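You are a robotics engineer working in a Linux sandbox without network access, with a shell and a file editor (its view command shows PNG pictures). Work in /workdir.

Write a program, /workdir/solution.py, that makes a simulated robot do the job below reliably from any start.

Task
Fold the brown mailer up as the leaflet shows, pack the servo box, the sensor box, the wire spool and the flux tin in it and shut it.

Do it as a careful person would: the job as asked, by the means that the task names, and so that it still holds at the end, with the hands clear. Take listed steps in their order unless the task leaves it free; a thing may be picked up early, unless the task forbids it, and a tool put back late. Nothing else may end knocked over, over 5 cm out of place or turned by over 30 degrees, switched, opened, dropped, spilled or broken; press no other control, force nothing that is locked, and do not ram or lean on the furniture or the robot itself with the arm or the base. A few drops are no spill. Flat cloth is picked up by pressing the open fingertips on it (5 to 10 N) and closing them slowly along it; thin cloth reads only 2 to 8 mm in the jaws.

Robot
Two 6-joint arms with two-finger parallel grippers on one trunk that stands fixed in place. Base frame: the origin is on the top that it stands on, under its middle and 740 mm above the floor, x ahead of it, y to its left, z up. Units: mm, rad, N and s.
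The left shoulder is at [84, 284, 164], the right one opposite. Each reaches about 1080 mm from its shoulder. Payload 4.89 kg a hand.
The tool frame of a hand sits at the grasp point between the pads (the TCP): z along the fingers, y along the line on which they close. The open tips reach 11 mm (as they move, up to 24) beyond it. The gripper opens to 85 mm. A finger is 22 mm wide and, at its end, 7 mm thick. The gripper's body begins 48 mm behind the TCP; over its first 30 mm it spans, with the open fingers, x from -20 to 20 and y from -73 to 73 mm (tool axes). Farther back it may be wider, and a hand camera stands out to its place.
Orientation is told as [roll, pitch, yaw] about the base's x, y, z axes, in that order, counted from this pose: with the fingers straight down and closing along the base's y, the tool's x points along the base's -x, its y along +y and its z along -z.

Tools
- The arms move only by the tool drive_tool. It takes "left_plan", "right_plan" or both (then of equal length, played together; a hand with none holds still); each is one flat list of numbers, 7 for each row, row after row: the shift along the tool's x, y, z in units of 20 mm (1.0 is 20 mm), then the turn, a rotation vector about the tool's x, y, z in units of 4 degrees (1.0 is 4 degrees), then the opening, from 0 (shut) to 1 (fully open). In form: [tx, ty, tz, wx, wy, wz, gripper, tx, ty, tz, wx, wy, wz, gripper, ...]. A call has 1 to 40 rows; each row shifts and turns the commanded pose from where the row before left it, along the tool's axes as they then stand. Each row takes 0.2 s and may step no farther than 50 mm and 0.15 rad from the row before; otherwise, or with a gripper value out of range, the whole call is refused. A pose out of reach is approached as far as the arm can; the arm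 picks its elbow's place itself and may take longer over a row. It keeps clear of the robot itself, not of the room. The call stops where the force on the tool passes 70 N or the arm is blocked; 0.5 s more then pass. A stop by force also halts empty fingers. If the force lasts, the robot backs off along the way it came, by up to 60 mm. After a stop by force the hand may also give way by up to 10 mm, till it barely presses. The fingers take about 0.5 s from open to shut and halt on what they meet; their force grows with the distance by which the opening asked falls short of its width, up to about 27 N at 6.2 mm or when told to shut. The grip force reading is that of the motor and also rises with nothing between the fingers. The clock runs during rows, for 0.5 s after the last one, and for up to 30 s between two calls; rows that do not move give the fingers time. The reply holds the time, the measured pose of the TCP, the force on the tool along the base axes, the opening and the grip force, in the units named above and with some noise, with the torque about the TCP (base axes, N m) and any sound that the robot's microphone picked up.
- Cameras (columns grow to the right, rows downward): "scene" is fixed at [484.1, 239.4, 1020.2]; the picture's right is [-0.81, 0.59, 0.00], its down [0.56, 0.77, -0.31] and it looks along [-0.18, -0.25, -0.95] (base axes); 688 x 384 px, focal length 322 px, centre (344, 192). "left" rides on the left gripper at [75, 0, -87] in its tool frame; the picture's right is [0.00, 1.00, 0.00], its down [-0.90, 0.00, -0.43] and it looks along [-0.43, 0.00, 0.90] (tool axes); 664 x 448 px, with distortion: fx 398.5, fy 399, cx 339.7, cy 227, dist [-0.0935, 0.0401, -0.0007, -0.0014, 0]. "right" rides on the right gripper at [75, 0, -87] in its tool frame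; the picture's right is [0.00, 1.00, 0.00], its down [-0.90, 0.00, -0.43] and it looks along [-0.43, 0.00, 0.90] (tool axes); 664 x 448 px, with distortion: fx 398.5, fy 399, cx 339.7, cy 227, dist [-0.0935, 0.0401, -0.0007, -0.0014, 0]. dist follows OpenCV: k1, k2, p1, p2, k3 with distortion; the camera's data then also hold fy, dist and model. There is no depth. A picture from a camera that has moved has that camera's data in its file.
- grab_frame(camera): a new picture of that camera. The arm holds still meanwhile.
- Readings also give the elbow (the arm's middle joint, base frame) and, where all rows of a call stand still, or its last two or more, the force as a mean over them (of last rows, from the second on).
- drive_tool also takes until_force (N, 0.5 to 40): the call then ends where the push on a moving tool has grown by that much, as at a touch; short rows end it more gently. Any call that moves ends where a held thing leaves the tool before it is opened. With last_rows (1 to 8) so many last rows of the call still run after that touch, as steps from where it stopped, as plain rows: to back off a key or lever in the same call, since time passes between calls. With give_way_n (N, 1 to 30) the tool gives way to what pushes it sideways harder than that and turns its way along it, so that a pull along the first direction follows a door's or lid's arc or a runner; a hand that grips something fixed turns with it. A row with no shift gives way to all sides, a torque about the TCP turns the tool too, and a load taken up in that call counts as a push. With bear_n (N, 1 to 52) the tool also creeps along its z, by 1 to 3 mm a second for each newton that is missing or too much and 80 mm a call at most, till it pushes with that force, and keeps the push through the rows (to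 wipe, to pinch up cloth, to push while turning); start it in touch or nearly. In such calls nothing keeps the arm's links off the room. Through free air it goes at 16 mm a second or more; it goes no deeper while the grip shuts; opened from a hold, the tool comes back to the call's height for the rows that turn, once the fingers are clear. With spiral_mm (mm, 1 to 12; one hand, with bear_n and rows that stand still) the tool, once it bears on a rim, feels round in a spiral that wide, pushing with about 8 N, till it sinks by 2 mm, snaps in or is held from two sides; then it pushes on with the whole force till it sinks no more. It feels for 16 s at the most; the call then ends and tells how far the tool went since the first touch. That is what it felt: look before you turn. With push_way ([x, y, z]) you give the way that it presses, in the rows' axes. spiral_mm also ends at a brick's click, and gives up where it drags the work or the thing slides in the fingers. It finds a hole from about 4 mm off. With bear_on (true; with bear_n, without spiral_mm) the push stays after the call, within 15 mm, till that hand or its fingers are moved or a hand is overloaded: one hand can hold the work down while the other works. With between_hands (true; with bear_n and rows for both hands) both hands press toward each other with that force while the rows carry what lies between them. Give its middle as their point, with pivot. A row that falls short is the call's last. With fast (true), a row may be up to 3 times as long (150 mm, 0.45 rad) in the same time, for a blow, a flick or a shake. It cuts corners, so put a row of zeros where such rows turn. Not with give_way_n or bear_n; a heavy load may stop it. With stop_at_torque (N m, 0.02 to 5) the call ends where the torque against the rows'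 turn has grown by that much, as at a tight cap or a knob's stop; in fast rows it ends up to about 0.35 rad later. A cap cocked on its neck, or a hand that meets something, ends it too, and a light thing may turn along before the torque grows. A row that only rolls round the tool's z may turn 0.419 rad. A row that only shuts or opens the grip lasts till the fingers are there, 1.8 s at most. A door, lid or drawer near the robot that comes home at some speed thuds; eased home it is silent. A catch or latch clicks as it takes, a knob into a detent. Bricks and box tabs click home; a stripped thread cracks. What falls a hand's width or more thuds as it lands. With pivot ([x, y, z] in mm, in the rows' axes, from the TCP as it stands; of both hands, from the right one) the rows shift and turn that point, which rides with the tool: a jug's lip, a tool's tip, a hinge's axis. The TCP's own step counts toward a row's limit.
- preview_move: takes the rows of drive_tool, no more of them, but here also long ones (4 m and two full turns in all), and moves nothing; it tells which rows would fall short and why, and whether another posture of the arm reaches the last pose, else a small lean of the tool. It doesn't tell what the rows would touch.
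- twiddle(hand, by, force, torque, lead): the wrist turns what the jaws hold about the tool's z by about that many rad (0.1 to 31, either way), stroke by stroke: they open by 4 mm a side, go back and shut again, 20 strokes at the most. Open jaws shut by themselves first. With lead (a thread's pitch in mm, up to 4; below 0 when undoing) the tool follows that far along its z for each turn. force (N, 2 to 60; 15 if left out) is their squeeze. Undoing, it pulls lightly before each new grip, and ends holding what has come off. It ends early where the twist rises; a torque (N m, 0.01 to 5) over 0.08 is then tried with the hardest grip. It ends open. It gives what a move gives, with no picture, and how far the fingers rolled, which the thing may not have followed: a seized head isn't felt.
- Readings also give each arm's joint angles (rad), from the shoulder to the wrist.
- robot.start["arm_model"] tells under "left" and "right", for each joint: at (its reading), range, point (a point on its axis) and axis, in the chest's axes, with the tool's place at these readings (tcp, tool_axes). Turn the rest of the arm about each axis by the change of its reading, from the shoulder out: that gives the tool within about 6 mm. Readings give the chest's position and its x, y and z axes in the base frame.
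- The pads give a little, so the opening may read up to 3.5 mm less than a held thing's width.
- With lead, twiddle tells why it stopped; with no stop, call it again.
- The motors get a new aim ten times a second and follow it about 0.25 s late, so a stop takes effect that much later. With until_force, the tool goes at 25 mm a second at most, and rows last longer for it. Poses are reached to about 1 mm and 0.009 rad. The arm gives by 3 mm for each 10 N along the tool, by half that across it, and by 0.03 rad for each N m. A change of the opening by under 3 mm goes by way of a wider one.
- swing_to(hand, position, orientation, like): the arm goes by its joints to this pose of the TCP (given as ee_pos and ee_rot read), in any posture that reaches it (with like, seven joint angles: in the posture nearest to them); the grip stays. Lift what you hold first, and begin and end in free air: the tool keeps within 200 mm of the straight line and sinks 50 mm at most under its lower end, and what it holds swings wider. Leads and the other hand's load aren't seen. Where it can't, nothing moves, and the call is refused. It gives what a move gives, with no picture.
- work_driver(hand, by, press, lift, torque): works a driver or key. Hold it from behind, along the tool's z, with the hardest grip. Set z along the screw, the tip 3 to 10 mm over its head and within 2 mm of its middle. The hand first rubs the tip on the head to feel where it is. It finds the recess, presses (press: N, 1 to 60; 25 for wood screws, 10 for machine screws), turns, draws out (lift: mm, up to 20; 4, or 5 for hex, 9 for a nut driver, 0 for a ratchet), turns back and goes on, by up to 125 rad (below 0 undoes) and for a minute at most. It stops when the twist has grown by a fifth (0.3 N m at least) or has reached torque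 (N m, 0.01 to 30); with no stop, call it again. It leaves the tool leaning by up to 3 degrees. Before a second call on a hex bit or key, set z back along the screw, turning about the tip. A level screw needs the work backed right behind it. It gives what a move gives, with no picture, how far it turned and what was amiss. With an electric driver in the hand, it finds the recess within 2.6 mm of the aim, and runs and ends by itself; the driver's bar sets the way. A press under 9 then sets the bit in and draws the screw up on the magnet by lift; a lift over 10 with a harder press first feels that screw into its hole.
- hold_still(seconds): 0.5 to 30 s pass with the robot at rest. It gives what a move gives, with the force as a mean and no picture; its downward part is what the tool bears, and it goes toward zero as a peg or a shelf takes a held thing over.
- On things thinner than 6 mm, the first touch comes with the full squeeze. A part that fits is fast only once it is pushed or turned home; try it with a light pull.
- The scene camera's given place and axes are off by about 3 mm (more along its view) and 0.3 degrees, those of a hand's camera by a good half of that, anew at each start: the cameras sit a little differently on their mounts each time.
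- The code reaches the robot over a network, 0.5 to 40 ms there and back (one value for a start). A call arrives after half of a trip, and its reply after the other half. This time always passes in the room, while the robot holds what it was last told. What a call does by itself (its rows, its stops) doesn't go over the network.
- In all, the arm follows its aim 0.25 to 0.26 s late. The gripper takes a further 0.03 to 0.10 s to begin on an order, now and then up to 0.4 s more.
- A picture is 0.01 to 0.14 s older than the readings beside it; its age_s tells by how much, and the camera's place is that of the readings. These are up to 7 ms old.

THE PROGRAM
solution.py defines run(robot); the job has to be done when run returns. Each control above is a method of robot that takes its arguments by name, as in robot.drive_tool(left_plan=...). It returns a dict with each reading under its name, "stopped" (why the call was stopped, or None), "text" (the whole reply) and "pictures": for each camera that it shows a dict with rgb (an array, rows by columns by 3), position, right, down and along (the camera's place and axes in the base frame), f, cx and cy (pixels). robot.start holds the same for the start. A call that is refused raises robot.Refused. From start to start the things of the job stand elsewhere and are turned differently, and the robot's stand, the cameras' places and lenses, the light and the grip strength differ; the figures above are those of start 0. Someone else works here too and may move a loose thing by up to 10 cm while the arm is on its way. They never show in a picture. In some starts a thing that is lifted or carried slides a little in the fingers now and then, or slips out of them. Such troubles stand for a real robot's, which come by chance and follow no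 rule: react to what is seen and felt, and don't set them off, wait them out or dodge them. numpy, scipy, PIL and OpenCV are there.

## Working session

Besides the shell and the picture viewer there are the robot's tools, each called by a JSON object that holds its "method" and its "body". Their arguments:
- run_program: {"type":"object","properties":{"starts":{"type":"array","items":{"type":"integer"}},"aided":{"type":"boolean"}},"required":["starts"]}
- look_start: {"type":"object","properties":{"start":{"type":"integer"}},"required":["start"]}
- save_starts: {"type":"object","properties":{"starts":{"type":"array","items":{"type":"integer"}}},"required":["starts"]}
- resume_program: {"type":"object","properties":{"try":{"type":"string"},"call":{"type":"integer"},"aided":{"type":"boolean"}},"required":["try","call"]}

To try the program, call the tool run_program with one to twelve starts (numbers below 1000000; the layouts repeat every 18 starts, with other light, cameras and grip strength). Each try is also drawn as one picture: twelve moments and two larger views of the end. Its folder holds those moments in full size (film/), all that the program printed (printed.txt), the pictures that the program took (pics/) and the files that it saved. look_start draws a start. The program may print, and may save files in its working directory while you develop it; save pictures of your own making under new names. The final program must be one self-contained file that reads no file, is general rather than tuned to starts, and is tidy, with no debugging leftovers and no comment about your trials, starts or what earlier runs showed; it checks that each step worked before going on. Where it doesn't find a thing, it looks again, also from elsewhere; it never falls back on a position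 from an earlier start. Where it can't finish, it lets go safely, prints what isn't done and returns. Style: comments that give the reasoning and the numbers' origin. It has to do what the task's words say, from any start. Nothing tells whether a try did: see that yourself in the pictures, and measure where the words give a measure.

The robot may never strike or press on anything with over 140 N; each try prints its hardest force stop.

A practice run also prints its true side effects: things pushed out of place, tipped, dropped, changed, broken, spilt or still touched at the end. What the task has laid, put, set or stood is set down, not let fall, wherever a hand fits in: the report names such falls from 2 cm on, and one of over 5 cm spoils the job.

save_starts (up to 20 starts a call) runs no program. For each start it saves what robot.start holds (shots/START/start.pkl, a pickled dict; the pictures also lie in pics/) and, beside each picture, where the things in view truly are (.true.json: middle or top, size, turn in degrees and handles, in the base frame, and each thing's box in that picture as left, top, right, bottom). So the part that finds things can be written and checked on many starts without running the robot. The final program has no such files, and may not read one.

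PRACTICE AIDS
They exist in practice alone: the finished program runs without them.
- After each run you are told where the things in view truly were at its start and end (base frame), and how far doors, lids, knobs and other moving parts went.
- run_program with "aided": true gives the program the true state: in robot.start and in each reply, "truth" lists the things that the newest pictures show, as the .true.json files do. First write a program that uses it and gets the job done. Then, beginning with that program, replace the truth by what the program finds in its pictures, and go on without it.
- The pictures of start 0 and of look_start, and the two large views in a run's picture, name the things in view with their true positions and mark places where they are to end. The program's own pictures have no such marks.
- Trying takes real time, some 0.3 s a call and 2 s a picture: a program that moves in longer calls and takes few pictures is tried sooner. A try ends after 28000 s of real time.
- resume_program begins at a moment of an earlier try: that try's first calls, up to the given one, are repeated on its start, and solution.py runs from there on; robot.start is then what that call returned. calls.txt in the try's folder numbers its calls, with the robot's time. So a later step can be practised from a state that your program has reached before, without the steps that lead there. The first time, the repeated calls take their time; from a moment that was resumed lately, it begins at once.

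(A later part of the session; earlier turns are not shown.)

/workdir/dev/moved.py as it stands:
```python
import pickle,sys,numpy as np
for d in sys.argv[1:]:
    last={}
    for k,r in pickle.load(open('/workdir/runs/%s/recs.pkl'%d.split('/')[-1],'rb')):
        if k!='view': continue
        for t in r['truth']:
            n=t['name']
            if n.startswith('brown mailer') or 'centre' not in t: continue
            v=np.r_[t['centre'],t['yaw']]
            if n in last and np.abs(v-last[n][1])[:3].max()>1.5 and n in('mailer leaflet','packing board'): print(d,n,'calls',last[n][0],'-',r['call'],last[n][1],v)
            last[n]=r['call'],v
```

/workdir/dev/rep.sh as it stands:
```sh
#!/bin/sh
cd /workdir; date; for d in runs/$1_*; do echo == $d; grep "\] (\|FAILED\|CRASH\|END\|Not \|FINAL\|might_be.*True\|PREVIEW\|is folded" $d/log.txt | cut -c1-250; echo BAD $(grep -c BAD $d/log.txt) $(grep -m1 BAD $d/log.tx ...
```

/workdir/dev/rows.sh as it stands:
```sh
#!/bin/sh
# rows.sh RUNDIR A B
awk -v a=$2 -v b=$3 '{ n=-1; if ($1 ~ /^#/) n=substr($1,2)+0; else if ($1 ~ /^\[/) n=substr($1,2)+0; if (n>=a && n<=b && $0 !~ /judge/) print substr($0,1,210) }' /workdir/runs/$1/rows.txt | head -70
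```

{"method": "run_program", "body": {"starts": [71,63,80,82,86,87], "aided": true}}

```text
start 71: the program ran to its end; ended at 1209 s after 605 calls; force stops 0; side effects: none; picture: runs/055_start71/film.png
truly, at the start (base frame, mm): brown mailer middle [253.0, -73.0, 2.0], turned 103.0 degrees; servo box middle [146.0, 293.0, 17.0], turned -83.0 degrees; brown mailer inside top [249.0, -74.0, 3.0], turned 103.0 degrees; sensor box middle [266.0, 209.0, 17.0], turned -93.0 degrees; wire spool middle [151.0, 203.0, 17.0], turned -87.0 degrees; flux tin middle [261.0, 299.0, 17.0], turned -67.0 degrees; brown mailer right front ear middle [310.0, 58.0, 2.0], turned to -0.0 degrees (shut 90.0, open 0.0); brown mailer front wall middle [336.0, -54.0, 2.0], turned to 0.0 degrees (shut 90.0, open 0.0); packing board middle [208.0, 251.0, 4.0], turned -87.0 degrees; brown mailer right outer wall middle [226.0, 47.0, 2.0], turned to -0.0 degrees (shut 90.0, open 0.0); brown mailer right wall top middle [219.0, 78.0, 2.0], turned to 0.0 degrees (shut 90.0, open 0.0); brown mailer right inner wall middle [212.0, 109.0, 2.0], turned to 0.0 degrees (shut 90.0, open 0.0); brown mailer left front ear middle [361.0, -166.0, 2.0], turned to -0.0 degrees (shut 90.0, open 0.0); brown mailer right back ear middle [146.0, 20.0, 2.0], turned to 0.0 degrees (shut 90.0, open 0.0); brown mailer back wall middle [170.0, -92.0, 2.0], turned to -0.0 degrees (shut 90.0, open 0.0); brown mailer left outer wall middle [280.0, -192.0, 2.0], turned to -0.0 degrees (shut 90.0, open 0.0)
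truly, at the end (base frame, mm): brown mailer right wall top middle [257.0, -40.0, 59.0], turned to 93.2 degrees (shut 90.0, open 0.0); brown mailer lid middle [205.0, -113.0, 57.0], turned to 91.2 degrees (shut 90.0, open 0.0); brown mailer right lid wing middle [251.0, -48.0, 36.0], turned to 93.8 degrees (shut 90.0, open 0.0); brown mailer right inner wall middle [255.0, -43.0, 31.0], turned to 86.1 degrees (shut 90.0, open 0.0); brown mailer right outer wall middle [259.0, -37.0, 31.0], turned to 89.5 degrees (shut 90.0, open 0.0); brown mailer front wall middle [251.0, -146.0, 30.0], turned to 89.1 degrees (shut 90.0, open 0.0); brown mailer tuck flap middle [249.0, -145.0, 29.0], turned to 88.4 degrees (shut 90.0, open 0.0); brown mailer back wall middle [159.0, -81.0, 31.0], turned to 91.2 degrees (shut 90.0, open 0.0); brown mailer left wall top middle [152.0, -187.0, 60.0], turned to 83.9 degrees (shut 90.0, open 0.0); brown mailer left lid wing middle [158.0, -178.0, 36.0], turned to 94.4 degrees (shut 90.0, open 0.0); brown mailer left inner wall middle [155.0, -184.0, 32.0], turned to 95.4 degrees (shut 90.0, open 0.0); brown mailer left outer wall middle [150.0, -189.0, 31.0], turned to 89.5 degrees (shut 90.0, open 0.0); packing board middle [208.0, 251.0, 4.0], turned -87.0 degrees; mailer leaflet middle [-241.0, -152.0, 133.0], turned 104.0 degrees
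truly, parts that move: brown mailer right front ear turns from 90 (shut) to 0 (open) degrees: -0 at the start, -30.1 to 151.9 on the way, 89.5 at the end; brown mailer front wall turns from 90 (shut) to 0 (open) degrees: 0 at the start, 0 to 147.5 on the way, 89.1 at the end; brown mailer right outer wall turns from 90 (shut) to 0 (open) degrees: -0 at the start, -0 to 90.4 on the way, 89.5 at the end; brown mailer right wall top turns from 90 (shut) to 0 (open) degrees: 0 at the start, 0 to 99.3 on the way, 93.2 at the end; brown mailer right inner wall turns from 90 (shut) to 0 (open) degrees: 0 at the start, 0 to 107.4 on the way, 86.1 at the end; brown mailer left front ear turns from 90 (shut) to 0 (open) degrees: -0 at the start, -30.1 to 150.8 on the way, 89.5 at the end; brown mailer right back ear turns from 90 (shut) to 0 (open) degrees: 0 at the start, -14 to 147.3 on the way, 89.5 at the end; brown mailer back wall turns from 90 (shut) to 0 (open) degrees: -0 at the start, -0.1 to 141.5 on the way, 91.2 at the end

start 63: the program ran to its end; ended at 1163 s after 580 calls; force stops 0; side effects: none; picture: runs/055_start63/film.png
truly, at the start (base frame, mm): brown mailer middle [252.0, -144.0, 2.0], turned 57.0 degrees; servo box middle [146.0, 192.0, 17.0], turned 101.0 degrees; brown mailer inside top [249.0, -142.0, 3.0], turned 57.0 degrees; wire spool middle [135.0, 281.0, 17.0], turned 97.0 degrees; flux tin middle [32.0, 177.0, 17.0], turned 117.0 degrees; brown mailer right front ear middle [385.0, -93.0, 2.0], turned to -0.0 degrees (shut 90.0, open 0.0); brown mailer right inner wall middle [353.0, 13.0, 2.0], turned to 0.0 degrees (shut 90.0, open 0.0); brown mailer right wall top middle [336.0, -14.0, 2.0], turned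 to 0.0 degrees (shut 90.0, open 0.0); brown mailer right outer wall middle [319.0, -41.0, 2.0], turned to -0.0 degrees (shut 90.0, open 0.0); packing board middle [81.0, 229.0, 4.0], turned 97.0 degrees; brown mailer front wall middle [324.0, -190.0, 2.0], turned to 0.0 degrees (shut 90.0, open 0.0); brown mailer right back ear middle [244.0, -2.0, 2.0], turned to 0.0 degrees (shut 90.0, open 0.0); brown mailer right lid wing middle [165.0, 35.0, 2.0], turned to 0.0 degrees (shut 90.0, open 0.0)
truly, at the end (base frame, mm): brown mailer middle [254.0, 43.0, 2.0], turned -140.0 degrees; brown mailer left wall top middle [323.0, 101.0, 59.0], turned to 91.8 degrees (shut 90.0, open 0.0); brown mailer left lid wing middle [319.0, 90.0, 36.0], turned to 94.6 degrees (shut 90.0, open 0.0); brown mailer left back ear middle [344.0, 75.0, 31.0], turned to 89.5 degrees (shut 90.0, open 0.0); brown mailer left outer wall middle [325.0, 103.0, 31.0], turned to 89.5 degrees (shut 90.0, open 0.0); brown mailer left inner wall middle [320.0, 99.0, 31.0], turned to 87.5 degrees (shut 90.0, open 0.0); brown mailer lid middle [257.0, 39.0, 57.0], turned to 96.5 degrees (shut 90.0, open 0.0); brown mailer back wall middle [291.0, -2.0, 31.0], turned to 85.8 degrees (shut 90.0, open 0.0); brown mailer tuck flap middle [221.0, 82.0, 29.0], turned to 82.4 degrees (shut 90.0, open 0.0); brown mailer front wall middle [217.0, 87.0, 30.0], turned to 89.6 degrees (shut 90.0, open 0.0); brown mailer right wall top middle [184.0, -15.0, 59.0], turned to 92.4 degrees (shut 90.0, open 0.0); brown mailer right lid wing middle [196.0, -13.0, 36.0], turned to 94.9 degrees (shut 90.0, open 0.0); brown mailer right inner wall middle [187.0, -12.0, 31.0], turned to 86.9 degrees (shut 90.0, open 0.0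); brown mailer right back ear middle [206.0, -41.0, 31.0], turned to 89.5 degrees (shut 90.0, open 0.0); brown mailer right outer wall middle [182.0, -17.0, 31.0], turned to 89.5 degrees (shut 90.0, open 0.0); packing board middle [81.0, 229.0, 4.0], turned 97.0 degrees
truly, parts that move: brown mailer right front ear turns from 90 (shut) to 0 (open) degrees: -0 at the start, -27.9 to 148.2 on the way, 89.5 at the end; brown mailer right inner wall turns from 90 (shut) to 0 (open) degrees: 0 at the start, 0 to 108.8 on the way, 86.9 at the end; brown mailer right wall top turns from 90 (shut) to 0 (open) degrees: 0 at the start, 0 to 99.2 on the way, 92.4 at the end; brown mailer right outer wall turns from 90 (shut) to 0 (open) degrees: -0 at the start, -0 to 90.3 on the way, 89.5 at the end; brown mailer front wall turns from 90 (shut) to 0 (open) degrees: 0 at the start, 0 to 146.9 on the way, 89.6 at the end; brown mailer right back ear turns from 90 (shut) to 0 (open) degrees: 0 at the start, -16.9 to 145.6 on the way, 89.5 at the end; brown mailer right lid wing turns from 90 (shut) to 0 (open) degrees: 0 at the start, 0 to 159.2 on the way, 94.9 at the end; brown mailer lid turns from 90 (shut) to 0 (open) degrees: -0 at the start, -50.4 to 96.6 on the way, 96.5 at the end

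start 80: the program ran to its end; ended at 1391 s after 649 calls; force stops 0; side effects: none; picture: runs/055_start80/film.png
truly, at the start (base frame, mm): brown mailer middle [13.0, -237.0, 2.0], turned 5.0 degrees; servo box middle [397.0, -625.0, 17.0], turned 28.0 degrees; brown mailer inside top [13.0, -233.0, 3.0], turned 5.0 degrees; sensor box middle [433.0, -483.0, 17.0], turned 18.0 degrees; wire spool middle [479.0, -589.0, 17.0], turned 24.0 degrees; flux tin middle [351.0, -520.0, 17.0], turned 44.0 degrees; mailer leaflet middle [367.0, 27.0, 133.0], turned -37.0 degrees; brown mailer right inner wall middle [199.0, -222.0, 2.0], turned to 0.0 degrees (shut 90.0, open 0.0); brown mailer right wall top middle [167.0, -224.0, 2.0], turned to 0.0 degrees (shut 90.0, open 0.0); brown mailer right back ear middle [121.0, -144.0, 2.0], turned to 0.0 degrees (shut 90.0, open 0.0); brown mailer right lid wing middle [102.0, -59.0, 2.0], turned to 0.0 degrees (shut 90.0, open 0.0); packing board middle [414.0, -552.0, 4.0], turned 24.0 degrees; brown mailer right outer wall middle [135.0, -227.0, 2.0], turned to -0.0 degrees (shut 90.0, open 0.0)
truly, at the end (base frame, mm): brown mailer left wall top middle [176.0, -92.0, 59.0], turned to 92.6 degrees (shut 90.0, open 0.0); brown mailer left lid wing middle [186.0, -96.0, 36.0], turned to 94.8 degrees (shut 90.0, open 0.0); brown mailer lid middle [256.0, -135.0, 57.0], turned to 92.0 degrees (shut 90.0, open 0.0); brown mailer left outer wall middle [173.0, -90.0, 31.0], turned to 89.5 degrees (shut 90.0, open 0.0); brown mailer left inner wall middle [180.0, -94.0, 31.0], turned to 86.7 degrees (shut 90.0, open 0.0); brown mailer right wall top middle [334.0, -180.0, 60.0], turned to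 89.8 degrees (shut 90.0, open 0.0); brown mailer back wall middle [283.0, -87.0, 31.0], turned to 90.4 degrees (shut 90.0, open 0.0); brown mailer front wall middle [228.0, -185.0, 30.0], turned to 90.0 degrees (shut 90.0, open 0.0); brown mailer tuck flap middle [229.0, -183.0, 29.0], turned to 87.5 degrees (shut 90.0, open 0.0); mailer leaflet middle [367.0, 27.0, 133.0], turned -37.0 degrees; brown mailer right outer wall middle [337.0, -182.0, 31.0], turned to 89.5 degrees (shut 90.0, open 0.0); brown mailer right inner wall middle [331.0, -178.0, 31.0], turned to 89.5 degrees (shut 90.0, open 0.0); brown mailer right lid wing middle [326.0, -174.0, 36.0], turned to 93.9 degrees (shut 90.0, open 0.0); packing board middle [414.0, -552.0, 4.0], turned 24.0 degrees
truly, parts that move: brown mailer right inner wall turns from 90 (shut) to 0 (open) degrees: 0 at the start, 0 to 108.1 on the way, 89.5 at the end; brown mailer right wall top turns from 90 (shut) to 0 (open) degrees: 0 at the start, 0 to 99 on the way, 89.8 at the end; brown mailer right back ear turns from 90 (shut) to 0 (open) degrees: 0 at the start, -9.5 to 149.1 on the way, 89.5 at the end; brown mailer right lid wing turns from 90 (shut) to 0 (open) degrees: 0 at the start, 0 to 158.1 on the way, 93.9 at the end; brown mailer right outer wall turns from 90 (shut) to 0 (open) degrees: -0 at the start, -0 to 90.4 on the way, 89.5 at the end; brown mailer back wall turns from 90 (shut) to 0 (open) degrees: -0 at the start, -0.1 to 139.4 on the way, 90.4 at the end; brown mailer lid turns from 90 (shut) to 0 (open) degrees: -0 at the start, -47 to 92 on the way, 92 at the end; brown mailer tuck flap turns from 90 (shut) to 0 (open) degrees: -0 at the start, -0 to 112.9 on the way, 87.5 at the end

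start 82: the program ran to its end; ended at 1241 s after 598 calls; force stops 0; side effects: none; picture: runs/055_start82/film.png
truly, at the start (base frame, mm): brown mailer middle [21.0, -196.0, 2.0], turned -24.0 degrees; servo box middle [506.0, -485.0, 17.0], turned 91.0 degrees; brown mailer inside top [22.0, -192.0, 3.0], turned -24.0 degrees; sensor box middle [397.0, -389.0, 17.0], turned 81.0 degrees; wire spool middle [512.0, -395.0, 17.0], turned 87.0 degrees; flux tin middle [391.0, -479.0, 17.0], turned 107.0 degrees; mailer leaflet middle [341.0, 66.0, 133.0], turned -41.0 degrees; brown mailer right lid wing middle [184.0, -81.0, 2.0], turned to 0.0 degrees (shut 90.0, open 0.0); brown mailer right back ear middle [160.0, -165.0, 2.0], turned to 0.0 degrees (shut 90.0, open 0.0); brown mailer right inner wall middle [192.0, -271.0, 2.0], turned to 0.0 degrees (shut 90.0, open 0.0); packing board middle [449.0, -437.0, 4.0], turned 87.0 degrees; brown mailer right wall top middle [163.0, -258.0, 2.0], turned to 0.0 degrees (shut 90.0, open 0.0)
truly, at the end (base frame, mm): brown mailer middle [243.0, -163.0, 2.0], turned -15.0 degrees; brown mailer left wall top middle [156.0, -140.0, 60.0], turned to 83.6 degrees (shut 90.0, open 0.0); brown mailer left outer wall middle [153.0, -139.0, 31.0], turned to 89.5 degrees (shut 90.0, open 0.0); brown mailer left inner wall middle [160.0, -141.0, 32.0], turned to 95.7 degrees (shut 90.0, open 0.0); brown mailer left lid wing middle [167.0, -137.0, 36.0], turned to 94.0 degrees (shut 90.0, open 0.0); brown mailer left back ear middle [165.0, -107.0, 31.0], turned to 89.5 degrees (shut 90.0, open 0.0); brown mailer front wall middle [228.0, -218.0, 30.0], turned to 90.0 degrees (shut 90.0,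 open 0.0); brown mailer tuck flap middle [230.0, -213.0, 29.0], turned to 82.4 degrees (shut 90.0, open 0.0); brown mailer right wall top middle [330.0, -187.0, 59.0], turned to 92.6 degrees (shut 90.0, open 0.0); brown mailer lid middle [245.0, -158.0, 57.0], turned to 96.5 degrees (shut 90.0, open 0.0); brown mailer right lid wing middle [323.0, -179.0, 36.0], turned to 93.7 degrees (shut 90.0, open 0.0); brown mailer right back ear middle [339.0, -155.0, 31.0], turned to 89.5 degrees (shut 90.0, open 0.0); brown mailer right outer wall middle [334.0, -188.0, 31.0], turned to 89.5 degrees (shut 90.0, open 0.0); brown mailer right inner wall middle [327.0, -186.0, 31.0], turned to 86.7 degrees (shut 90.0, open 0.0); brown mailer back wall middle [259.0, -107.0, 31.0], turned to 85.8 degrees (shut 90.0, open 0.0); mailer leaflet middle [341.0, 66.0, 133.0], turned -41.0 degrees
truly, parts that move: brown mailer right lid wing turns from 90 (shut) to 0 (open) degrees: 0 at the start, 0 to 158.5 on the way, 93.7 at the end; brown mailer right back ear turns from 90 (shut) to 0 (open) degrees: 0 at the start, -10.6 to 147.3 on the way, 89.5 at the end; brown mailer right inner wall turns from 90 (shut) to 0 (open) degrees: 0 at the start, 0 to 109.1 on the way, 86.7 at the end; brown mailer right wall top turns from 90 (shut) to 0 (open) degrees: 0 at the start, 0 to 99 on the way, 92.6 at the end; brown mailer back wall turns from 90 (shut) to 0 (open) degrees: -0 at the start, -0.1 to 139.9 on the way, 85.8 at the end; brown mailer lid turns from 90 (shut) to 0 (open) degrees: -0 at the start, -47.5 to 96.6 on the way, 96.5 at the end; brown mailer right outer wall turns from 90 (shut) to 0 (open) degrees: -0 at the start, -0 to 90.3 on the way, 89.5 at the end; brown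 mailer right front ear turns from 90 (shut) to 0 (open) degrees: -0 at the start, -27.9 to 149.3 on the way, 89.5 at the end

start 86: the program ran to its end; ended at 1514 s after 733 calls; force stops 1, the hardest at 70 N; side effects: none; picture: runs/055_start86/film.png
truly, at the start (base frame, mm): brown mailer middle [56.0, -205.0, 2.0], turned -65.0 degrees; servo box middle [420.0, -596.0, 17.0], turned 77.0 degrees; brown mailer inside top [60.0, -203.0, 3.0], turned -65.0 degrees; sensor box middle [336.0, -476.0, 17.0], turned 67.0 degrees; wire spool middle [446.0, -510.0, 17.0], turned 73.0 degrees; flux tin middle [310.0, -562.0, 17.0], turned 93.0 degrees; mailer leaflet middle [361.0, 45.0, 133.0], turned -56.0 degrees; brown mailer tuck flap middle [282.0, -99.0, 2.0], turned to -0.0 degrees (shut 90.0, open 0.0); brown mailer lid middle [210.0, -133.0, 2.0], turned to -0.0 degrees (shut 90.0, open 0.0); brown mailer left lid wing middle [167.0, -39.0, 2.0], turned to 0.0 degrees (shut 90.0, open 0.0); brown mailer right lid wing middle [254.0, -226.0, 2.0], turned to 0.0 degrees (shut 90.0, open 0.0); packing board middle [376.0, -535.0, 4.0], turned 73.0 degrees; brown mailer back wall middle [134.0, -169.0, 2.0], turned to -0.0 degrees (shut 90.0, open 0.0)
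truly, at the end (base frame, mm): brown mailer middle [455.0, -296.0, 2.0], turned 157.0 degrees; brown mailer left wall top middle [538.0, -332.0, 59.0], turned to 91.8 degrees (shut 90.0, open 0.0); brown mailer lid middle [454.0, -299.0, 57.0], turned to 93.7 degrees (shut 90.0, open 0.0); brown mailer left lid wing middle [528.0, -330.0, 36.0], turned to 95.4 degrees (shut 90.0, open 0.0); brown mailer left inner wall middle [535.0, -330.0, 31.0], turned to 87.5 degrees (shut 90.0, open 0.0); brown mailer left outer wall middle [541.0, -333.0, 31.0], turned to 89.5 degrees (shut 90.0, open 0.0); brown mailer left back ear middle [525.0, -361.0, 30.0], turned to 89.5 degrees (shut 90.0, open 0.0); brown mailer left front ear middle [551.0, -303.0, 29.0], turned to 89.5 degrees (shut 90.0, open 0.0); brown mailer back wall middle [433.0, -349.0, 31.0], turned to 88.7 degrees (shut 90.0, open 0.0); brown mailer tuck flap middle [476.0, -248.0, 29.0], turned to 85.6 degrees (shut 90.0, open 0.0); brown mailer front wall middle [478.0, -244.0, 30.0], turned to 90.0 degrees (shut 90.0, open 0.0); brown mailer right wall top middle [373.0, -260.0, 59.0], turned to 92.5 degrees (shut 90.0, open 0.0); brown mailer right lid wing middle [380.0, -267.0, 36.0], turned to 94.1 degrees (shut 90.0, open 0.0); brown mailer right inner wall middle [376.0, -262.0, 31.0], turned to 86.7 degrees (shut 90.0, open 0.0); brown mailer right back ear middle [360.0, -290.0, 30.0], turned to 89.5 degrees (shut 90.0, open 0.0); brown mailer right outer wall middle [370.0, -259.0, 31.0], turned to 89.5 degrees (shut 90.0, open 0.0)
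truly, parts that move: brown mailer tuck flap turns from 90 (shut) to 0 (open) degrees: -0 at the start, -0 to 113.5 on the way, 85.6 at the end; brown mailer lid turns from 90 (shut) to 0 (open) degrees: -0 at the start, -43.9 to 93.8 on the way, 93.7 at the end; brown mailer left lid wing turns from 90 (shut) to 0 (open) degrees: 0 at the start, 0 to 160.5 on the way, 95.4 at the end; brown mailer right lid wing turns from 90 (shut) to 0 (open) degrees: 0 at the start, 0 to 158.1 on the way, 94.1 at the end; brown mailer back wall turns from 90 (shut) to 0 (open) degrees: -0 at the start, -0.1 to 136.8 on the way, 88.7 at the end; brown mailer right back ear turns from 90 (shut) to 0 (open) degrees: 0 at the start, -4.2 to 152.9 on the way, 89.5 at the end; brown mailer right inner wall turns from 90 (shut) to 0 (open) degrees: 0 at the start, 0 to 107 on the way, 86.7 at the end; brown mailer right wall top turns from 90 (shut) to 0 (open) degrees: 0 at the start, 0 to 99.1 on the way, 92.5 at the end

start 87: the program ran to its end; ended at 1417 s after 685 calls; force stops 1, the hardest at 70 N; side effects: none; picture: runs/055_start87/film.png
truly, at the start (base frame, mm): brown mailer middle [32.0, -207.0, 2.0], turned -16.0 degrees; servo box middle [476.0, -533.0, 17.0], turned 152.0 degrees; brown mailer inside top [34.0, -203.0, 3.0], turned -16.0 degrees; sensor box middle [339.0, -583.0, 17.0], turned 142.0 degrees; wire spool middle [399.0, -485.0, 17.0], turned 148.0 degrees; flux tin middle [415.0, -631.0, 17.0], turned 168.0 degrees; mailer leaflet middle [352.0, 60.0, 133.0], turned -32.0 degrees; packing board middle [406.0, -560.0, 4.0], turned 148.0 degrees; brown mailer right lid wing middle [178.0, -71.0, 2.0], turned to 0.0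 degrees (shut 90.0, open 0.0); brown mailer right back ear middle [166.0, -157.0, 2.0], turned to 0.0 degrees (shut 90.0, open 0.0); brown mailer right inner wall middle [212.0, -258.0, 2.0], turned to 0.0 degrees (shut 90.0, open 0.0); brown mailer right wall top middle [181.0, -249.0, 2.0], turned to 0.0 degrees (shut 90.0, open 0.0); brown mailer right outer wall middle [150.0, -240.0, 2.0], turned to -0.0 degrees (shut 90.0, open 0.0); brown mailer tuck flap middle [100.0, 33.0, 2.0], turned to -0.0 degrees (shut 90.0, open 0.0); brown mailer lid middle [78.0, -44.0, 2.0], turned to -0.0 degrees (shut 90.0, open 0.0); brown mailer right front ear middle [120.0, -319.0, 2.0], turned to -0.0 degrees (shut 90.0, open 0.0)
truly, at the end (base frame, mm): brown mailer middle [361.0, -197.0, 2.0], turned -15.0 degrees; brown mailer left wall top middle [273.0, -174.0, 59.0], turned to 92.3 degrees (shut 90.0, open 0.0); brown mailer left outer wall middle [270.0, -173.0, 31.0], turned to 89.5 degrees (shut 90.0, open 0.0); brown mailer left lid wing middle [283.0, -174.0, 36.0], turned to 92.9 degrees (shut 90.0, open 0.0); brown mailer left inner wall middle [277.0, -175.0, 31.0], turned to 87.0 degrees (shut 90.0, open 0.0); brown mailer lid middle [361.0, -194.0, 57.0], turned to 93.3 degrees (shut 90.0, open 0.0); brown mailer front wall middle [346.0, -252.0, 30.0], turned to 89.3 degrees (shut 90.0, open 0.0); brown mailer tuck flap middle [347.0, -248.0, 29.0], turned to 86.0 degrees (shut 90.0, open 0.0); brown mailer right wall top middle [448.0, -220.0, 60.0], turned to 85.1 degrees (shut 90.0, open 0.0); brown mailer back wall middle [375.0, -142.0, 31.0], turned to 89.1 degrees (shut 90.0, open 0.0); brown mailer right lid wing middle [439.0, -215.0, 36.0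], turned to 95.5 degrees (shut 90.0, open 0.0); brown mailer right inner wall middle [444.0, -219.0, 32.0], turned to 94.1 degrees (shut 90.0, open 0.0); brown mailer right outer wall middle [451.0, -220.0, 31.0], turned to 89.5 degrees (shut 90.0, open 0.0); mailer leaflet middle [352.0, 60.0, 133.0], turned -32.0 degrees
truly, parts that move: brown mailer right lid wing turns from 90 (shut) to 0 (open) degrees: 0 at the start, 0 to 160.6 on the way, 95.5 at the end; brown mailer right back ear turns from 90 (shut) to 0 (open) degrees: 0 at the start, -17.9 to 150 on the way, 89.5 at the end; brown mailer right inner wall turns from 90 (shut) to 0 (open) degrees: 0 at the start, 0 to 107.5 on the way, 94.1 at the end; brown mailer right wall top turns from 90 (shut) to 0 (open) degrees: 0 at the start, -0.1 to 98.2 on the way, 85.1 at the end; brown mailer right outer wall turns from 90 (shut) to 0 (open) degrees: -0 at the start, -0 to 90.4 on the way, 89.5 at the end; brown mailer tuck flap turns from 90 (shut) to 0 (open) degrees: -0 at the start, -0 to 110.2 on the way, 86 at the end; brown mailer lid turns from 90 (shut) to 0 (open) degrees: -0 at the start, -52.1 to 93.3 on the way, 93.3 at the end; brown mailer right front ear turns from 90 (shut) to 0 (open) degrees: -0 at the start, -27.9 to 148.6 on the way, 89.5 at the end
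```

```bash
cd /workdir && dev/rep.sh 055; grep -n "70 N\|passed" runs/055_start8[67]/rows.txt | cut -c1-260
```

```text
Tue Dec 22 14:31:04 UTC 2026
== runs/055_start63
[384 t807]   brought out [ 20.7 267.1  91.2] [101.4 214.7  94.5] ('right', (180, 15, np.float64(34.0)), np.float64(54.0))
[386 t811] (the sensor box does not show where it was)
[421 t867]   brought out [134.8 282.1   0. ] [245.1 294.1  -7. ] ('right', (260, 15, 38), 58)
[439 t890] (the flux tin does not show where it was)
[580 t1163] FINAL front=89 back=85 lid=96 tuck=82 fe+=89 be+=89 w+=94 o+=89 t+=92 i+=86 fe-=89 be-=89 w-=94 o-=89 t-=91 i-=87
[580 t1163] The mailer is folded, packed and shut.
[580 t1163] END cpu 30 real 974 4227 2
BAD 0
== runs/055_start71
[47 t96] (the mailer does not look as it did)
[381 t810] (the servo box does not show where it was)
[408 t850]   brought out [144.5 292.6  97.8] [192.  281.9  94.5] ('right', (-90, 30, 52), 72)
[605 t1208] FINAL front=89 back=91 lid=91 tuck=88 fe+=89 be+=89 w+=93 o+=89 t+=93 i+=86 fe-=89 be-=89 w-=94 o-=89 t-=83 i-=95
[605 t1208] The mailer is folded, packed and shut.
[605 t1208] END cpu 40 real 1028 4215 2
BAD 0
== runs/055_start80
[107 t234] (the mailer does not look as it did)
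[480 t1045]   brought out [ 480.6 -588.2    0. ] [ 429.2 -585.4   21.5] ('right', (160, 15, 38), 58)
[649 t1391] FINAL front=90 back=90 lid=92 tuck=87 fe+=89 be+=89 w+=93 o+=89 t+=89 i+=89 fe-=89 be-=89 w-=94 o-=89 t-=92 i-=86
[649 t1391] The mailer is folded, packed and shut.
[649 t1391] END cpu 60 real 1156 4248 2
BAD 0
== runs/055_start82
[26 t66] (the mailer does not look as it did)
[327 t714] (the left arm fell short)
[402 t870] (the servo box is not in the fingers)
[598 t1241] FINAL front=90 back=85 lid=96 tuck=82 fe+=89 be+=89 w+=93 o+=89 t+=92 i+=86 fe-=89 be-=89 w-=94 o-=89 t-=83 i-=95
[598 t1241] The mailer is folded, packed and shut.
[598 t1241] END cpu 37 real 1037 4224 2
BAD 0
== runs/055_start86
[53 t120] (the mailer does not look as it did)
[75 t158] (the right arm was stopped: stopped in row 3 (left hand): the force on the tool passed its limit at 70 N (the readings are from after the stop); the commanded pose is now the measured one)
[90 t194] (the mailer does not look as it did)
[200 t403] (the mailer does not look as it did)
[396 t884] (the right arm fell short)
[574 t1207] (the flux tin is not in the fingers)
[733 t1514] FINAL front=90 back=88 lid=93 tuck=85 fe+=89 be+=89 w+=94 o+=89 t+=92 i+=86 fe-=89 be-=89 w-=95 o-=89 t-=91 i-=87
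[733 t1514] The mailer is folded, packed and shut.
[733 t1514] END cpu 56 real 1235 4219 2
BAD 0
      2 start the front wall
== runs/055_start87
[75 t163] (the mailer does not look as it did)
[187 t371] (the mailer does not look as it did)
[228 t464] (the right arm was stopped: stopped in row 14 (left hand): the force on the tool passed its limit at 70 N (the readings are from after the stop); the commanded pose is now the measured one)
[237 t478] (the mailer does not look as it did)
[493 t1054] (the servo box does not show where it was)
[685 t1416] FINAL front=89 back=89 lid=93 tuck=86 fe+=89 be+=89 w+=95 o+=89 t+=85 i+=94 fe-=89 be-=89 w-=92 o-=89 t-=92 i-=87
[685 t1416] The mailer is folded, packed and shut.
[685 t1416] END cpu 52 real 1145 4239 2
BAD 3 [187 t371] glance m0.19 s0.61 moved [0. 0. 0.] err [-12.7 -8.5 7.9] BAD
      2 fold the back wall
runs/055_start86/rows.txt:86: #75 r t158 [ -32.6 -124.7   25.7] F [ 0.1 -0.3  0.4] w0.0 front=1 H [ 3.1  3.4 15.1] [-0.8  1.2] -0  stopped in row 3 (left hand): the force on the tool passed its limit at 70 N (the readings are from after the  
runs/055_start86/rows.txt:87:[75 t158] (the right arm was stopped: stopped in row 3 (left hand): the force on the tool passed its limit at 70 N (the readings are from after the stop); the commanded pose is now the measured one)
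runs/055_start87/rows.txt:245: #228 r t464 [-36.5  55.4  53.5] F [-0.1  1.9  2.9] w0.1 back=104 lid=-8 H [ 0.7 -0.4  4.5] [  0.3 -13.5] 4  stopped in row 14 (left hand): the force on the tool passed its limit at 70 N (the readings are from after the 
runs/055_start87/rows.txt:246:[228 t464] (the right arm was stopped: stopped in row 14 (left hand): the force on the tool passed its limit at 70 N (the readings are from after the stop); the commanded pose is now the measured one)
```

```bash
cd /workdir && dev/rows.sh 055_start86 58 78 | cut -c1-230; echo; dev/rows.sh 055_start87 176 192 | cut -c1-230; echo;  dev/rows.sh 055_start87 212 238 | cut -c1-230
```

```text
 #58 l t134 [ 52.9  43.9 113.5] F [ 0.1 -0.   0. ] w54.2  H [-1.4 -0.4 -1.1] [-0.8  0.3] -0   
[59 t134]     glance m1.00 s0.00 moved [0.1 0.  0. ] err [ 0.8 -0.2  0.5]  
 #61 l t136 [32.7  7.1 34.1] F [ 0.1 -0.3  0.1] w54.2  H [-0.   0.7  0.2] [-0.8  0.2] -0   
 #62 l t137 [32.6  7.  25.9] F [ 0.  -0.3  0.2] w54.2  H [ 1.2  0.4 -0.2] [-0.8  0.2] -0   
 #63 l t138 [32.8  7.  25.5] F [-1.4  0.2  5.4] w54.2  H [-0.3 -0.1 -0.4] [-0.8  0.2] -0   
 #64 l t140 [33.5  6.5 24.5] F [-2.7  3.5 26.3] w57.8  H [ 0.1 -0.3  0.2] [-0.8  0.2] -0   
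 #65 l t142 [33.5  6.3 24.2] F [-2.2  5.4 31.7] w58.6  H [ 0.6  0.6 -1.2] [-0.8  0.2] -0   
 #66 r t149 [ -32.3 -131.1   91.4] F [-0.2 -0.2 -0. ] w0.0  H [-2.7  5.1 32.2] [-0.8  0.2] -0   
[67 t149]     glance m1.00 s0.00 moved [ 0.2  0.5 -0.1] err [0.5 0.2 0.4]  
[68 t149]   prepared right [ -32.  -105.9   68.8] [   0.    0. -100.] hold (array([31.7,  8.1, 25.8]), array([-23.5, -40.7, -88.3])) cpu 12 real 100 mem 246
[68 t149] start the front wall
 #69 r t150 [ -31.8 -130.8   31.5] F [-0.4  0.1 -0.1] w0.0  H [-3.2  5.6 31.9] [-0.5 -0.2] -0   
 #70 r t152 [ -31.8 -130.4   23.8] F [ 0.9 -0.2  3.4] w0.0  H [-3.4  6.4 31.5] [-0.5 -0.2] -0   
 #71 r t153 [ -32.  -125.6   24.1] F [ 0.5 -1.7  3.8] w0.0  H [-2.9  6.  31.8] [-0.5 -0.2] -0   
 #72 r t155 [ -32.  -125.4   24.2] F [ -0.5 -10.7   4.2] w0.0  H [-1.9  6.9 32.9] [-0.5 -0.2] -0   
 #73 r t156 [ -32.  -125.4   24.2] F [ -0.4 -10.3   4.7] w0.0  H [-2.2  6.2 31.4] [-0.5 -0.2] -0   
 #74 r t157 [ -32.  -125.2   24.3] F [ -1.6 -15.6   4.5] w0.0  H [-2.4  6.1 32.7] [-0.5 -0.2] -0   
 #75 r t158 [ -32.6 -124.7   25.7] F [ 0.1 -0.3  0.4] w0.0 front=1 H [ 3.1  3.4 15.1] [-0.8  1.2] -0  stopped in row 3 (left hand): the force on the tool passed its limit at 70 N (the readings are from after th
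[75 t158] (the right arm was stopped: stopped in row 3 (left hand): the force on the tool passed its limit at 70 N (the readings are from after the stop); the commanded pose is now the measured one)
 #76 r t159 [ -32.6 -124.7   25.7] F [ 0.8  0.5 -0.2] w0.0  H [-0.4 -0.2 -0.2] [-0.8  1.2] -0  stopped in row 1 (left hand): the held thing left the tool; the commanded pose is now the measured one 
 #77 r t160 [ -33.2 -123.9   44.1] F [-0.4  0.1  0.8] w0.0  H [-0.3 -0.1 -0.7] [-0.8  1.2] -0   
 #78 r t162 [ -32.3 -123.8  115.7] F [-0.2 -0.2 -0.1] w0.0  H [ 0.  -0.5  1.3] [-0.8  1.2] -0   

 #177 r t351 [-26.4 -56.9  65.9] F [-0.1  0.2 -1.2] w25.9  H [0.2 0.1 0.4] [-0.6  1.1] 1   
 #178 r t353 [-27.2 -56.2  50.6] F [-0.1 -0.1 -0.1] w25.9  H [-0.2 -0.1 -0.4] [-0.6  1.1] 1   
 #179 r t354 [-27.2 -56.2  50.7] F [-0.2  0.1  0.4] w2.7 front=89 H [-1.  -0.4  0.2] [-0.7  0.1] -0   
 #180 r t360 [104.   76.7  52.5] F [-0.2 -0.3  0.8] w2.7 front=89 back=0 H [1.1 0.3 0.5] [47.9 48.2] 143 1  
 #181 r t360 [103.8  77.8  52.4] F [0.  0.1 0.2] w2.7  H [-0.3  0.2 -0.7] [48.  49.2] 143 1  
 #182 r t362 [-20.7 -45.8  52.3] F [-0.  -0.2  0.1] w26.1 front=87 back=0 H [-0.1 -0.8 -0.5] [13.7  6.7] -8   
 #183 r t363 [-21.4 -45.8  66.8] F [ 0.6 -0.7 -0.3] w26.1  H [ 0.2 -0.   0.3] [13.7  6.7] -8   
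 #184 r t365 [-20.4 -44.6 151.9] F [ 0.4 -0.  -0.5] w26.1  H [-0.  -0.2  0.7] [13.7  6.7] -8   
 #185 r t367 [-140.1  -17.7  388.5] F [-0.4 -0.4 -0.7] w26.1  H [0.8 0.7 0.1] [13.7  6.7] -8   
 #186 l t371 [  0.4 -23.8 110.5] F [-0.5  0.6 -0.3] w54.3  H [0.1 0.6 0.1] [13.7  6.7] -8   
[187 t371]     glance m0.19 s0.61 moved [0. 0. 0.] err [-12.7  -8.5   7.9]  BAD
[187 t371] (the mailer does not look as it did)
 #188 r t374 [-25.3 113.  279.1] F [ 0.5  0.5 -0.2] w26.1  H [0.7 0.1 0.1] [13.7  6.7] -8   
[190 t374]     look err [-0.1 -1.5 -0. ]  
 #191 l t376 [  0.  -23.2 111.5] F [-0.1  0.2  0.1] w54.3  H [ 0.7 -0.   0.2] [0.1 1.5] 0   
[192 t376]     glance m0.47 s0.58 moved [0. 0. 0.] err [-0.1 -1.5 -0. ]  

 #212 l t424 [ 1.4 22.7 34.9] F [ 0.3  0.7 -0.3] w53.7  H [-0.1  0.9  0.4] [-0.6  2. ] -0   
 #213 l t425 [  0.3 -20.5 114.5] F [ 0.7 -0.   0.1] w54.1  H [-0.6  0.5 -0.3] [-0.6  2. ] -0   
 #214 l t426 [ -0.6 -43.6 124.5] F [-0.2 -0.3 -0.1] w0.0  H [-0.7 -0.   0. ] [-0.6  2. ] -0   
[215 t426]     glance m0.98 s0.03 moved [-2.1  0.5 -0.1] err [0.  0.1 0. ]  
 #217 l t428 [  0.4 -19.   36.5] F [ 0.6 -0.1  0. ] w0.0  H [-0.3 -0.7  0. ] [-0.  -0.1] -0   
 #218 l t430 [  0.4 -19.4  28.7] F [0.4 0.6 0.5] w0.0  H [-0.1  0.8 -0.1] [-0.  -0.1] -0   
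 #219 l t431 [  0.4 -19.4  28.6] F [1.  1.1 5.1] w0.0  H [ 0.1 -0.3 -0.2] [-0.  -0.1] -0   
 #220 l t433 [  0.2 -19.5  28.3] F [ 8.9  3.  25.8] w0.0  H [-0.7  0.6 -0.8] [-0.  -0.1] -0   
 #221 l t434 [  0.2 -19.4  28.3] F [ 8.   2.6 32.7] w0.0  H [-0.2  0.8  0.5] [-0.  -0.1] -0   
 #222 r t443 [-55.9 248.1 235.3] F [-0.6 -0.3 -0.1] w0.1  H [ 4.8  0.8 31.6] [-0.9 -0.6] -0   
 #223 r t445 [-61.5 263.9 209.8] F [-0.2  0.3 -0.1] w0.1  H [ 4.8  1.4 32. ] [-0.9 -0.6] -0   
[224 t445]     glance m0.92 s0.00 moved [ 0.3 -0.6 -0. ] err [ 0.5  0.1 -0. ]  
[225 t445]   prepared right [-41.4 212.7 164.9] [ 34.2 -57.9 -74. ] hold (array([  0. , -20.2,  29. ]), array([ -0. ,  25.9, -96.6])) cpu 23 real 330 mem 246
[225 t445] fold the back wall
 #226 r t448 [-42.  226.5 165.1] F [-0.  -0.4  1. ] w0.1  H [ 4.7  0.8 31.5] [-0.5 -0.1] 0   
 #227 r t460 [-39.3  76.8 113.1] F [-1.1  1.8 -0.1] w0.1 back=91 lid=5 H [ 5.8  1.4 31.8] [-1.   0.8] 0   
 #228 r t464 [-36.5  55.4  53.5] F [-0.1  1.9  2.9] w0.1 back=104 lid=-8 H [ 0.7 -0.4  4.5] [  0.3 -13.5] 4  stopped in row 14 (left hand): the force on the tool passed its limit at 70 N (the readings are from 
[228 t464] (the right arm was stopped: stopped in row 14 (left hand): the force on the tool passed its limit at 70 N (the readings are from after the stop); the commanded pose is now the measured one)
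 #229 r t466 [-41.   65.8  66.4] F [-0.4  1.6 -0.2] w0.1 back=82 tuck=23 H [-0.4 -1.6  2.1] [  0.4 -21.6] 6   
 #230 r t468 [-62.8 110.7 114.5] F [-0.5 -0.2 -0.2] w0.1 back=66 H [-1.   0.1  1.2] [  0.4 -21.6] 6   
 #231 l t469 [  0.3 -19.6  37.1] F [0.4 0.  0.4] w0.0 back=65 H [-0.5  0.4 -0.2] [  0.5 -23.8] 6   
 #232 l t470 [ -0.9 -44.5 122.3] F [ 1.2 -1.   0.3] w0.0  H [0.1 0.2 0.1] [  1.  -24.7] 7   
 #233 r t475 [-30.1 146.  339.5] F [ 0.2 -0.1  0.2] w0.1 back=53 H [ 0.1 -0.2 -0.6] [  0.1 -31. ] 9   
[235 t475]     look err [-1.2 -2.3 -0.3] back=54(-1) lid=-8(+1) tuck=24(+0) be+=-0(-8) be-=0(+1) 
 #236 l t478 [ 38.8 -47.8 120.2] F [ 0.3 -0.1 -0.1] w0.0 tuck=24 H [-0.7 -0.3  0.7] [1.2 2.3] 0   
[237 t478]     glance m0.65 s0.38 moved [0. 0. 0.] err [-1.2 -2.3 -0.3] be+=-0(-8) 
[237 t478] (the mailer does not look as it did)
 #238 r t487 [  1.5 100.3 351.2] F [-0.  -0.2  0.5] w0.1  H [0.8 0.4 0.5] [1.2 2.3] 0   
```

```bash
cd /workdir && sed -n 1,215p src/60_moves.py
```

```text
# ---------------------------------------------------------------------------- moves
TIP = np.array([11.0, 4.7, 23.8])  # half width, half thickness and reach of the shut fingertips


# A crease that is held for some seconds keeps this share of its bend and springs back by the rest.
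SET_SHARE = 0.59
GRIP_HEIGHT = 5.0  # of the fingertips above the foot of a thing that they pick up


class Move:
    """One way for one hand to do a piece of work, as key poses in the mailer's frame. It comes
    in from free air at the first key and is back in free air at the last.

    A key is (position, axes, folds): folds are the crease angles that the mailer has then."""

    def __init__(self, keys, opening=0.0, touches=(), cost=0.0, clamps=False, **details):
        self.p, self.R = np.array([k[0] for k in keys]), np.array([k[1] for k in keys])
        self.folds = [k[2] for k in keys]
        self.openings = np.broadcast_to(opening, len(keys))
        self.opening, self.touches, self.cost, self.clamps = self.openings.max(), touches, cost, clamps
        self.snug = 0.0  # how much the gripper's balls overstate it in a place where it is known to fit
        self.newtons = 7.0  # about how hard it pushes
        self.entry = self.p, self.R  # differs for a hold that moves its panel once it has it
        self.__dict__.update(details)

    def poses(self, mailer, entering=False):
        return list(zip(*mailer.to_base(*(self.entry if entering else (self.p, self.R)))))


def card_slack(slabs, p, R, opening, touches=()):
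    """By how much a gripper keeps more than its due gap from the card and the table. Its pads
    are left out for the panels that they are meant to touch, and for those that lie flat."""
    balls, radii = place_gripper(p, R, opening)
    raised = {name: slab for name, slab in slabs.items() if slab.corners()[:, 2].max() > CARD}
    free = [slab for name, slab in raised.items() if name not in touches]
    touched = [slab for name, slab in raised.items() if name in touches]
    heights = balls[..., 2] - radii
    return np.minimum.reduce([slab_gap(free, balls, radii) - CARD_GAP,
                              slab_gap(touched, balls[..., PAD_BALLS:, :], radii[PAD_BALLS:]),
                              heights[..., PAD_BALLS:].min(-1) - CARD - CARD_GAP,
                              10 * (heights.min(-1) + 1.5)])


def tip_against(R, point, way, opening=0.0, finger=0):
    """The TCP position at which the fingertips, pushing that way, just touch a point: both of
    them shut, or one (at plus or minus y) of the open hand."""
    along, half = R.T[:2] @ way, TIP[:2] / [1, 1 + abs(finger)]
    corner = R[:, :2] @ (half * np.tanh(4 * along))
    corner += way * (half @ np.abs(along) - corner @ way)
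    return point - corner - R @ [0, finger * (opening / 2 + half[1]), tip_reach(opening)]


def flap_tool(outward, lean=0.0, sideways=0.0, spin=0.0):
    """Tool axes for work on a flap: the flat side of the fingers faces the flap, the wrist
    leans away from it and sideways along its crease."""
    out = heading(outward)
    return turn(np.cross(EZ, out), lean) @ turn(out, sideways) @ tool_axes(outward + spin)


def pushing(folds, slab, way, edge, R, overlap, rides, *finger):
    """The key at which the fingers push a panel at the point edge of its free rim, reaching
    past the rim by overlap. If the rim rides on fingers that stand steeper than the panel,
    the overlap is taken along them."""
    rim, inward = slab.at(*edge, -CARD / 2), slab.axes[:, 2]
    along = slab.axes[:, :2] @ way
    if rides and R[:, 2] @ inward < 0:
        across = np.cross(along, inward)
        along = -unit(R[:, 2] - across * (R[:, 2] @ across))
        inward = np.cross(across, along)
    return tip_against(R, rim - overlap * along, inward, *finger), R, folds


def backed_off(key, by, folds=None):
    """The key moved by a vector, or by a distance back along the fingers."""
    p, R, own = key
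    return p + (by if np.ndim(by) else -by * R[:, 2]), R, folds or own


def pressing(tips, R, opening, cost, folds=None, touches=()):
    key = tips - tip_reach(opening) * R[:, 2], R, folds
    above = backed_off(key, 8 * EZ)
    return Move([backed_off(above, 90), backed_off(above, 30), above, key], opening, touches, cost)


def presses(name, xs, ys, opening):
    """Ways to hold the blank by pressing a panel on the table with both fingertips, which are
    spread so that it cannot swivel round them. They keep out of the slots at the floor's ends."""
    moves, panel = [], fold_up(FLAT)[name]
    for x, y, side, lean in itertools.product(xs, ys, range(0, 360, 30), (0, 15, -15, 28, -28, 40, -40)):
        R = tool_axes(side, lean, side)
        tips = np.array([x, y, CARD + TIP[0] * abs(np.sin(np.radians(lean)))])
        both = tips[:2] + np.outer(SIDES, R[:2, 1]) * opening / 2
        if (both @ panel.normals.T - panel.offsets).max() < -12 and np.abs(np.abs(both[:, 0]) - SIDE_X).min() > 23:
            moves.append(pressing(tips, R, opening, abs(lean) / 20))
    return moves


def clamps(points, along, opening, leans=(0, 15, 30, -15, -30)):
    """Ways to hold the mailer by gripping an upright wall that runs along a heading, with the fingertips
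    at one of some points."""
    moves = []
    for point, camera, lean in itertools.product(points, (0, 180), leans):
        R = tool_axes(along + camera, lean, along)
        key = point - TIP[2] * R[:, 2], R, None
        moves.append(Move([backed_off(key, 100), backed_off(key, 55), backed_off(key, 15), key], opening,
                          cost=abs(lean) / 25, clamps=True))
    return moves


def ear_clamps(folds, s):
    """The back wall sags under the lid, and then its ears stand too high for a side flap to be rolled over them.
    These holds take it by one ear and set it just short of upright: past that, the flap would jam on it."""
    holds = clamps([(s * EAR_X, y, 24) for y in (26, 36)], 90, 24, (0, -10, -20, -30, -40))
    for hold in holds:
        hold.entry, (hold.p, hold.R) = [with_back_wall(hold.p, hold.R, angle - 90) for angle in (folds["back"], BACK_HELD)]
    return holds


def with_back_wall(p, R, degrees):
    """Poses that ride along as the back wall is raised by so much."""
    crease, rise = np.array([0, WALL_Y, CARD / 2]), turn(EX, degrees)
    return crease + (p - crease) @ rise.T, rise @ R


BACK_HELD = 87.5  # a side flap passes between about 84 and 90 degrees
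ON_FLOOR = presses("floor", (-54, -27, 0, 27, 54), (-28, 0, 28), 54)
ON_SIDE_FLAPS = [hold for s in SIDES for hold in presses(("inner", s), (s * 185,), (-10, 10), 54)]
ON_LID = presses("lid", (-30, 0, 30), (180, 200), 54)
ON_FRONT = clamps([(x, -WALL_Y, 28) for x in (-50, -28, 28, 50)], 0, 26)
ON_DOUBLE_WALL = {s: clamps([(s * DOUBLE_WALL_X, y, 28) for y in (0, -20, 20)], 90, 36) for s in SIDES}


def picks(folds, names, edges, angle, newtons):
    """Ways to start a flap that lies flat: the fingertips press on its rim, toward its crease
    (or pair of creases), and take it up by friction. The lift itself is done by feel."""
    moves, out = [], np.array([*PANELS[names[-1]][2], 0.0])
    outward, raised = np.degrees(np.arctan2(out[1], out[0])), {**folds, **{n: angle / len(names) for n in names}}
    crease = np.mean([PANELS[n][1] for n in names], 0)
    for edge, sideways, spin in itertools.product(edges, (0, 12, -12, 24, -24), (0, 180)):
        R = flap_tool(outward, 0, sideways, spin)
        low = np.array([0, 0, TIP[1] * abs(np.sin(np.radians(sideways)))]) - TIP[2] * R[:, 2] + TIP[0] * out
        start = np.array([*edge, 0.0]) + low + 6 * out + 6 * EZ, R, folds
        end = fold_up(raised)[names[-1]].at(*edge, -CARD / 2) + low, R, raised
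        free = backed_off(end, 28 * out)
        moves.append(Move([backed_off(start, 60 * EZ), start, end, free, backed_off(free, 40 * EZ)], touches=names,
                          cost=abs(sideways) / 12, angle=angle, out=out, radius=(edge - crease) @ out[:2], newtons=newtons))
    return moves


def between(folds, changes, count):
    """So many steps of folds, ending at the changed ones."""
    return [{**folds, **{name: folds[name] + t * (angle - folds[name]) for name, angle in changes.items()}}
            for t in np.arange(1, count + 1) / count]


def with_clear_entry(moves):
    """On its way in a hand must not come down on a rim, the place of which is known to about 5 mm.
    So it comes in farther from its flap if that helps, or not at all."""
    raised = [slab for slab in fold_up(moves[0].folds[0]).values() if slab.corners()[:, 2].max() > CARD]
    p, R = np.array([move.p[:3] for move in moves]), np.array([move.R[:1] for move in moves])
    shifts = np.array([0, 4, 8, 12])[:, None, None] * unit(p[:, 1] - p[:, 2])
    lines = np.linspace(p[:, 0], p[:, 1], 7, axis=1) + shifts[:, :, None]
    gaps = np.minimum(slab_gap(raised, *place_gripper(lines, R, moves[0].openings[0])).min(-1), 10)
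    for i, move in enumerate(moves):
        move.p[:2] += shifts[gaps[:, i].argmax(), i]
        move.cost += (10 - gaps[:, i].max()) / 2
    return [move for move, gap in zip(moves, gaps.max(0)) if gap > min(5, gaps.max() - 1)]


def sweeps(stages, peak, ways, touches, rides=True, heights=None, leave=16, turn_within=1.8, opening=0.0):
    """Moves that push a flap through a list of stages, each (folds, the panel pushed, how far
    from the flap's rim), and pause at the peak one. Each way is (a point of the rim, the
    tool's axes at the start and at the peak, a cost)."""
    slabs = [fold_up(folds)[name] for folds, name, _ in stages]
    way = PANELS[stages[0][1]][2]
    first_push, last_push = slabs[0].axes[:, 2], slabs[-1].axes[:, 2]
    normals = np.array([slab.axes[:, 2] for slab in slabs])
    turned = np.r_[0, np.cumsum(length(np.diff(normals, axis=0)))]
    turned = np.minimum(turned / min(turn_within, 0.75 * turned[peak]), 1)
    moves = []
    for edge, first, last, cost in ways:
        twist = Rotation.from_matrix(last @ first.T).as_rotvec()
        tools = Rotation.from_rotvec(turned[:, None] * twist).as_matrix() @ first
        finger = -np.sign(first[:2, 1] @ way) if opening else 0
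        keys = [pushing(folds, slab, way, edge, R, overlap, rides, opening, finger)
                for (folds, _, overlap), slab, R in zip(stages, slabs, tools)]
        if heights is not None:
            keys = [(p * [1, 1, 0] + EZ * (h + TIP @ np.abs(R[2])), R, folds) for (p, R, folds), h in zip(keys, heights)]
        near = backed_off(keys[0], -16 * unit(first_push * [1, 1, 0] if first_push[2] > 0 else first_push))
        free = backed_off(keys[-1], -leave * last_push)
        moves.append(Move([backed_off(near, 60), near] + keys + [free, backed_off(free, 70)], opening, touches,
                          cost=cost, peak=peak + 2))
    return with_clear_entry(moves)


def stages_of(name, overlap, folds, changes, count, last_overlap=None):
    overlaps = np.linspace(overlap, overlap if last_overlap is None else last_overlap, count + 1)[1:]
    return [(f, name, o) for f, o in zip(between(folds, changes, count), overlaps)]


# A wall stays upright only after it was bent to 150 degrees. From 135 on its ears meet the side
# flaps and have to bend backward, which takes 11 N; the arm gives by 3 degrees' worth under that.
WALL_OVERBEND, EARS_FOULED = 153.0, -30.0


def overbent(folds, wall):
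    return {**folds, wall: WALL_OVERBEND, **{(wall + " ear", s): EARS_FOULED for s in SIDES}}


def sprung_back(folds, before):
    return {name: SET_SHARE * angle if angle != before[name] else angle for name, angle in folds.items()}


def front_pushes(folds):
```

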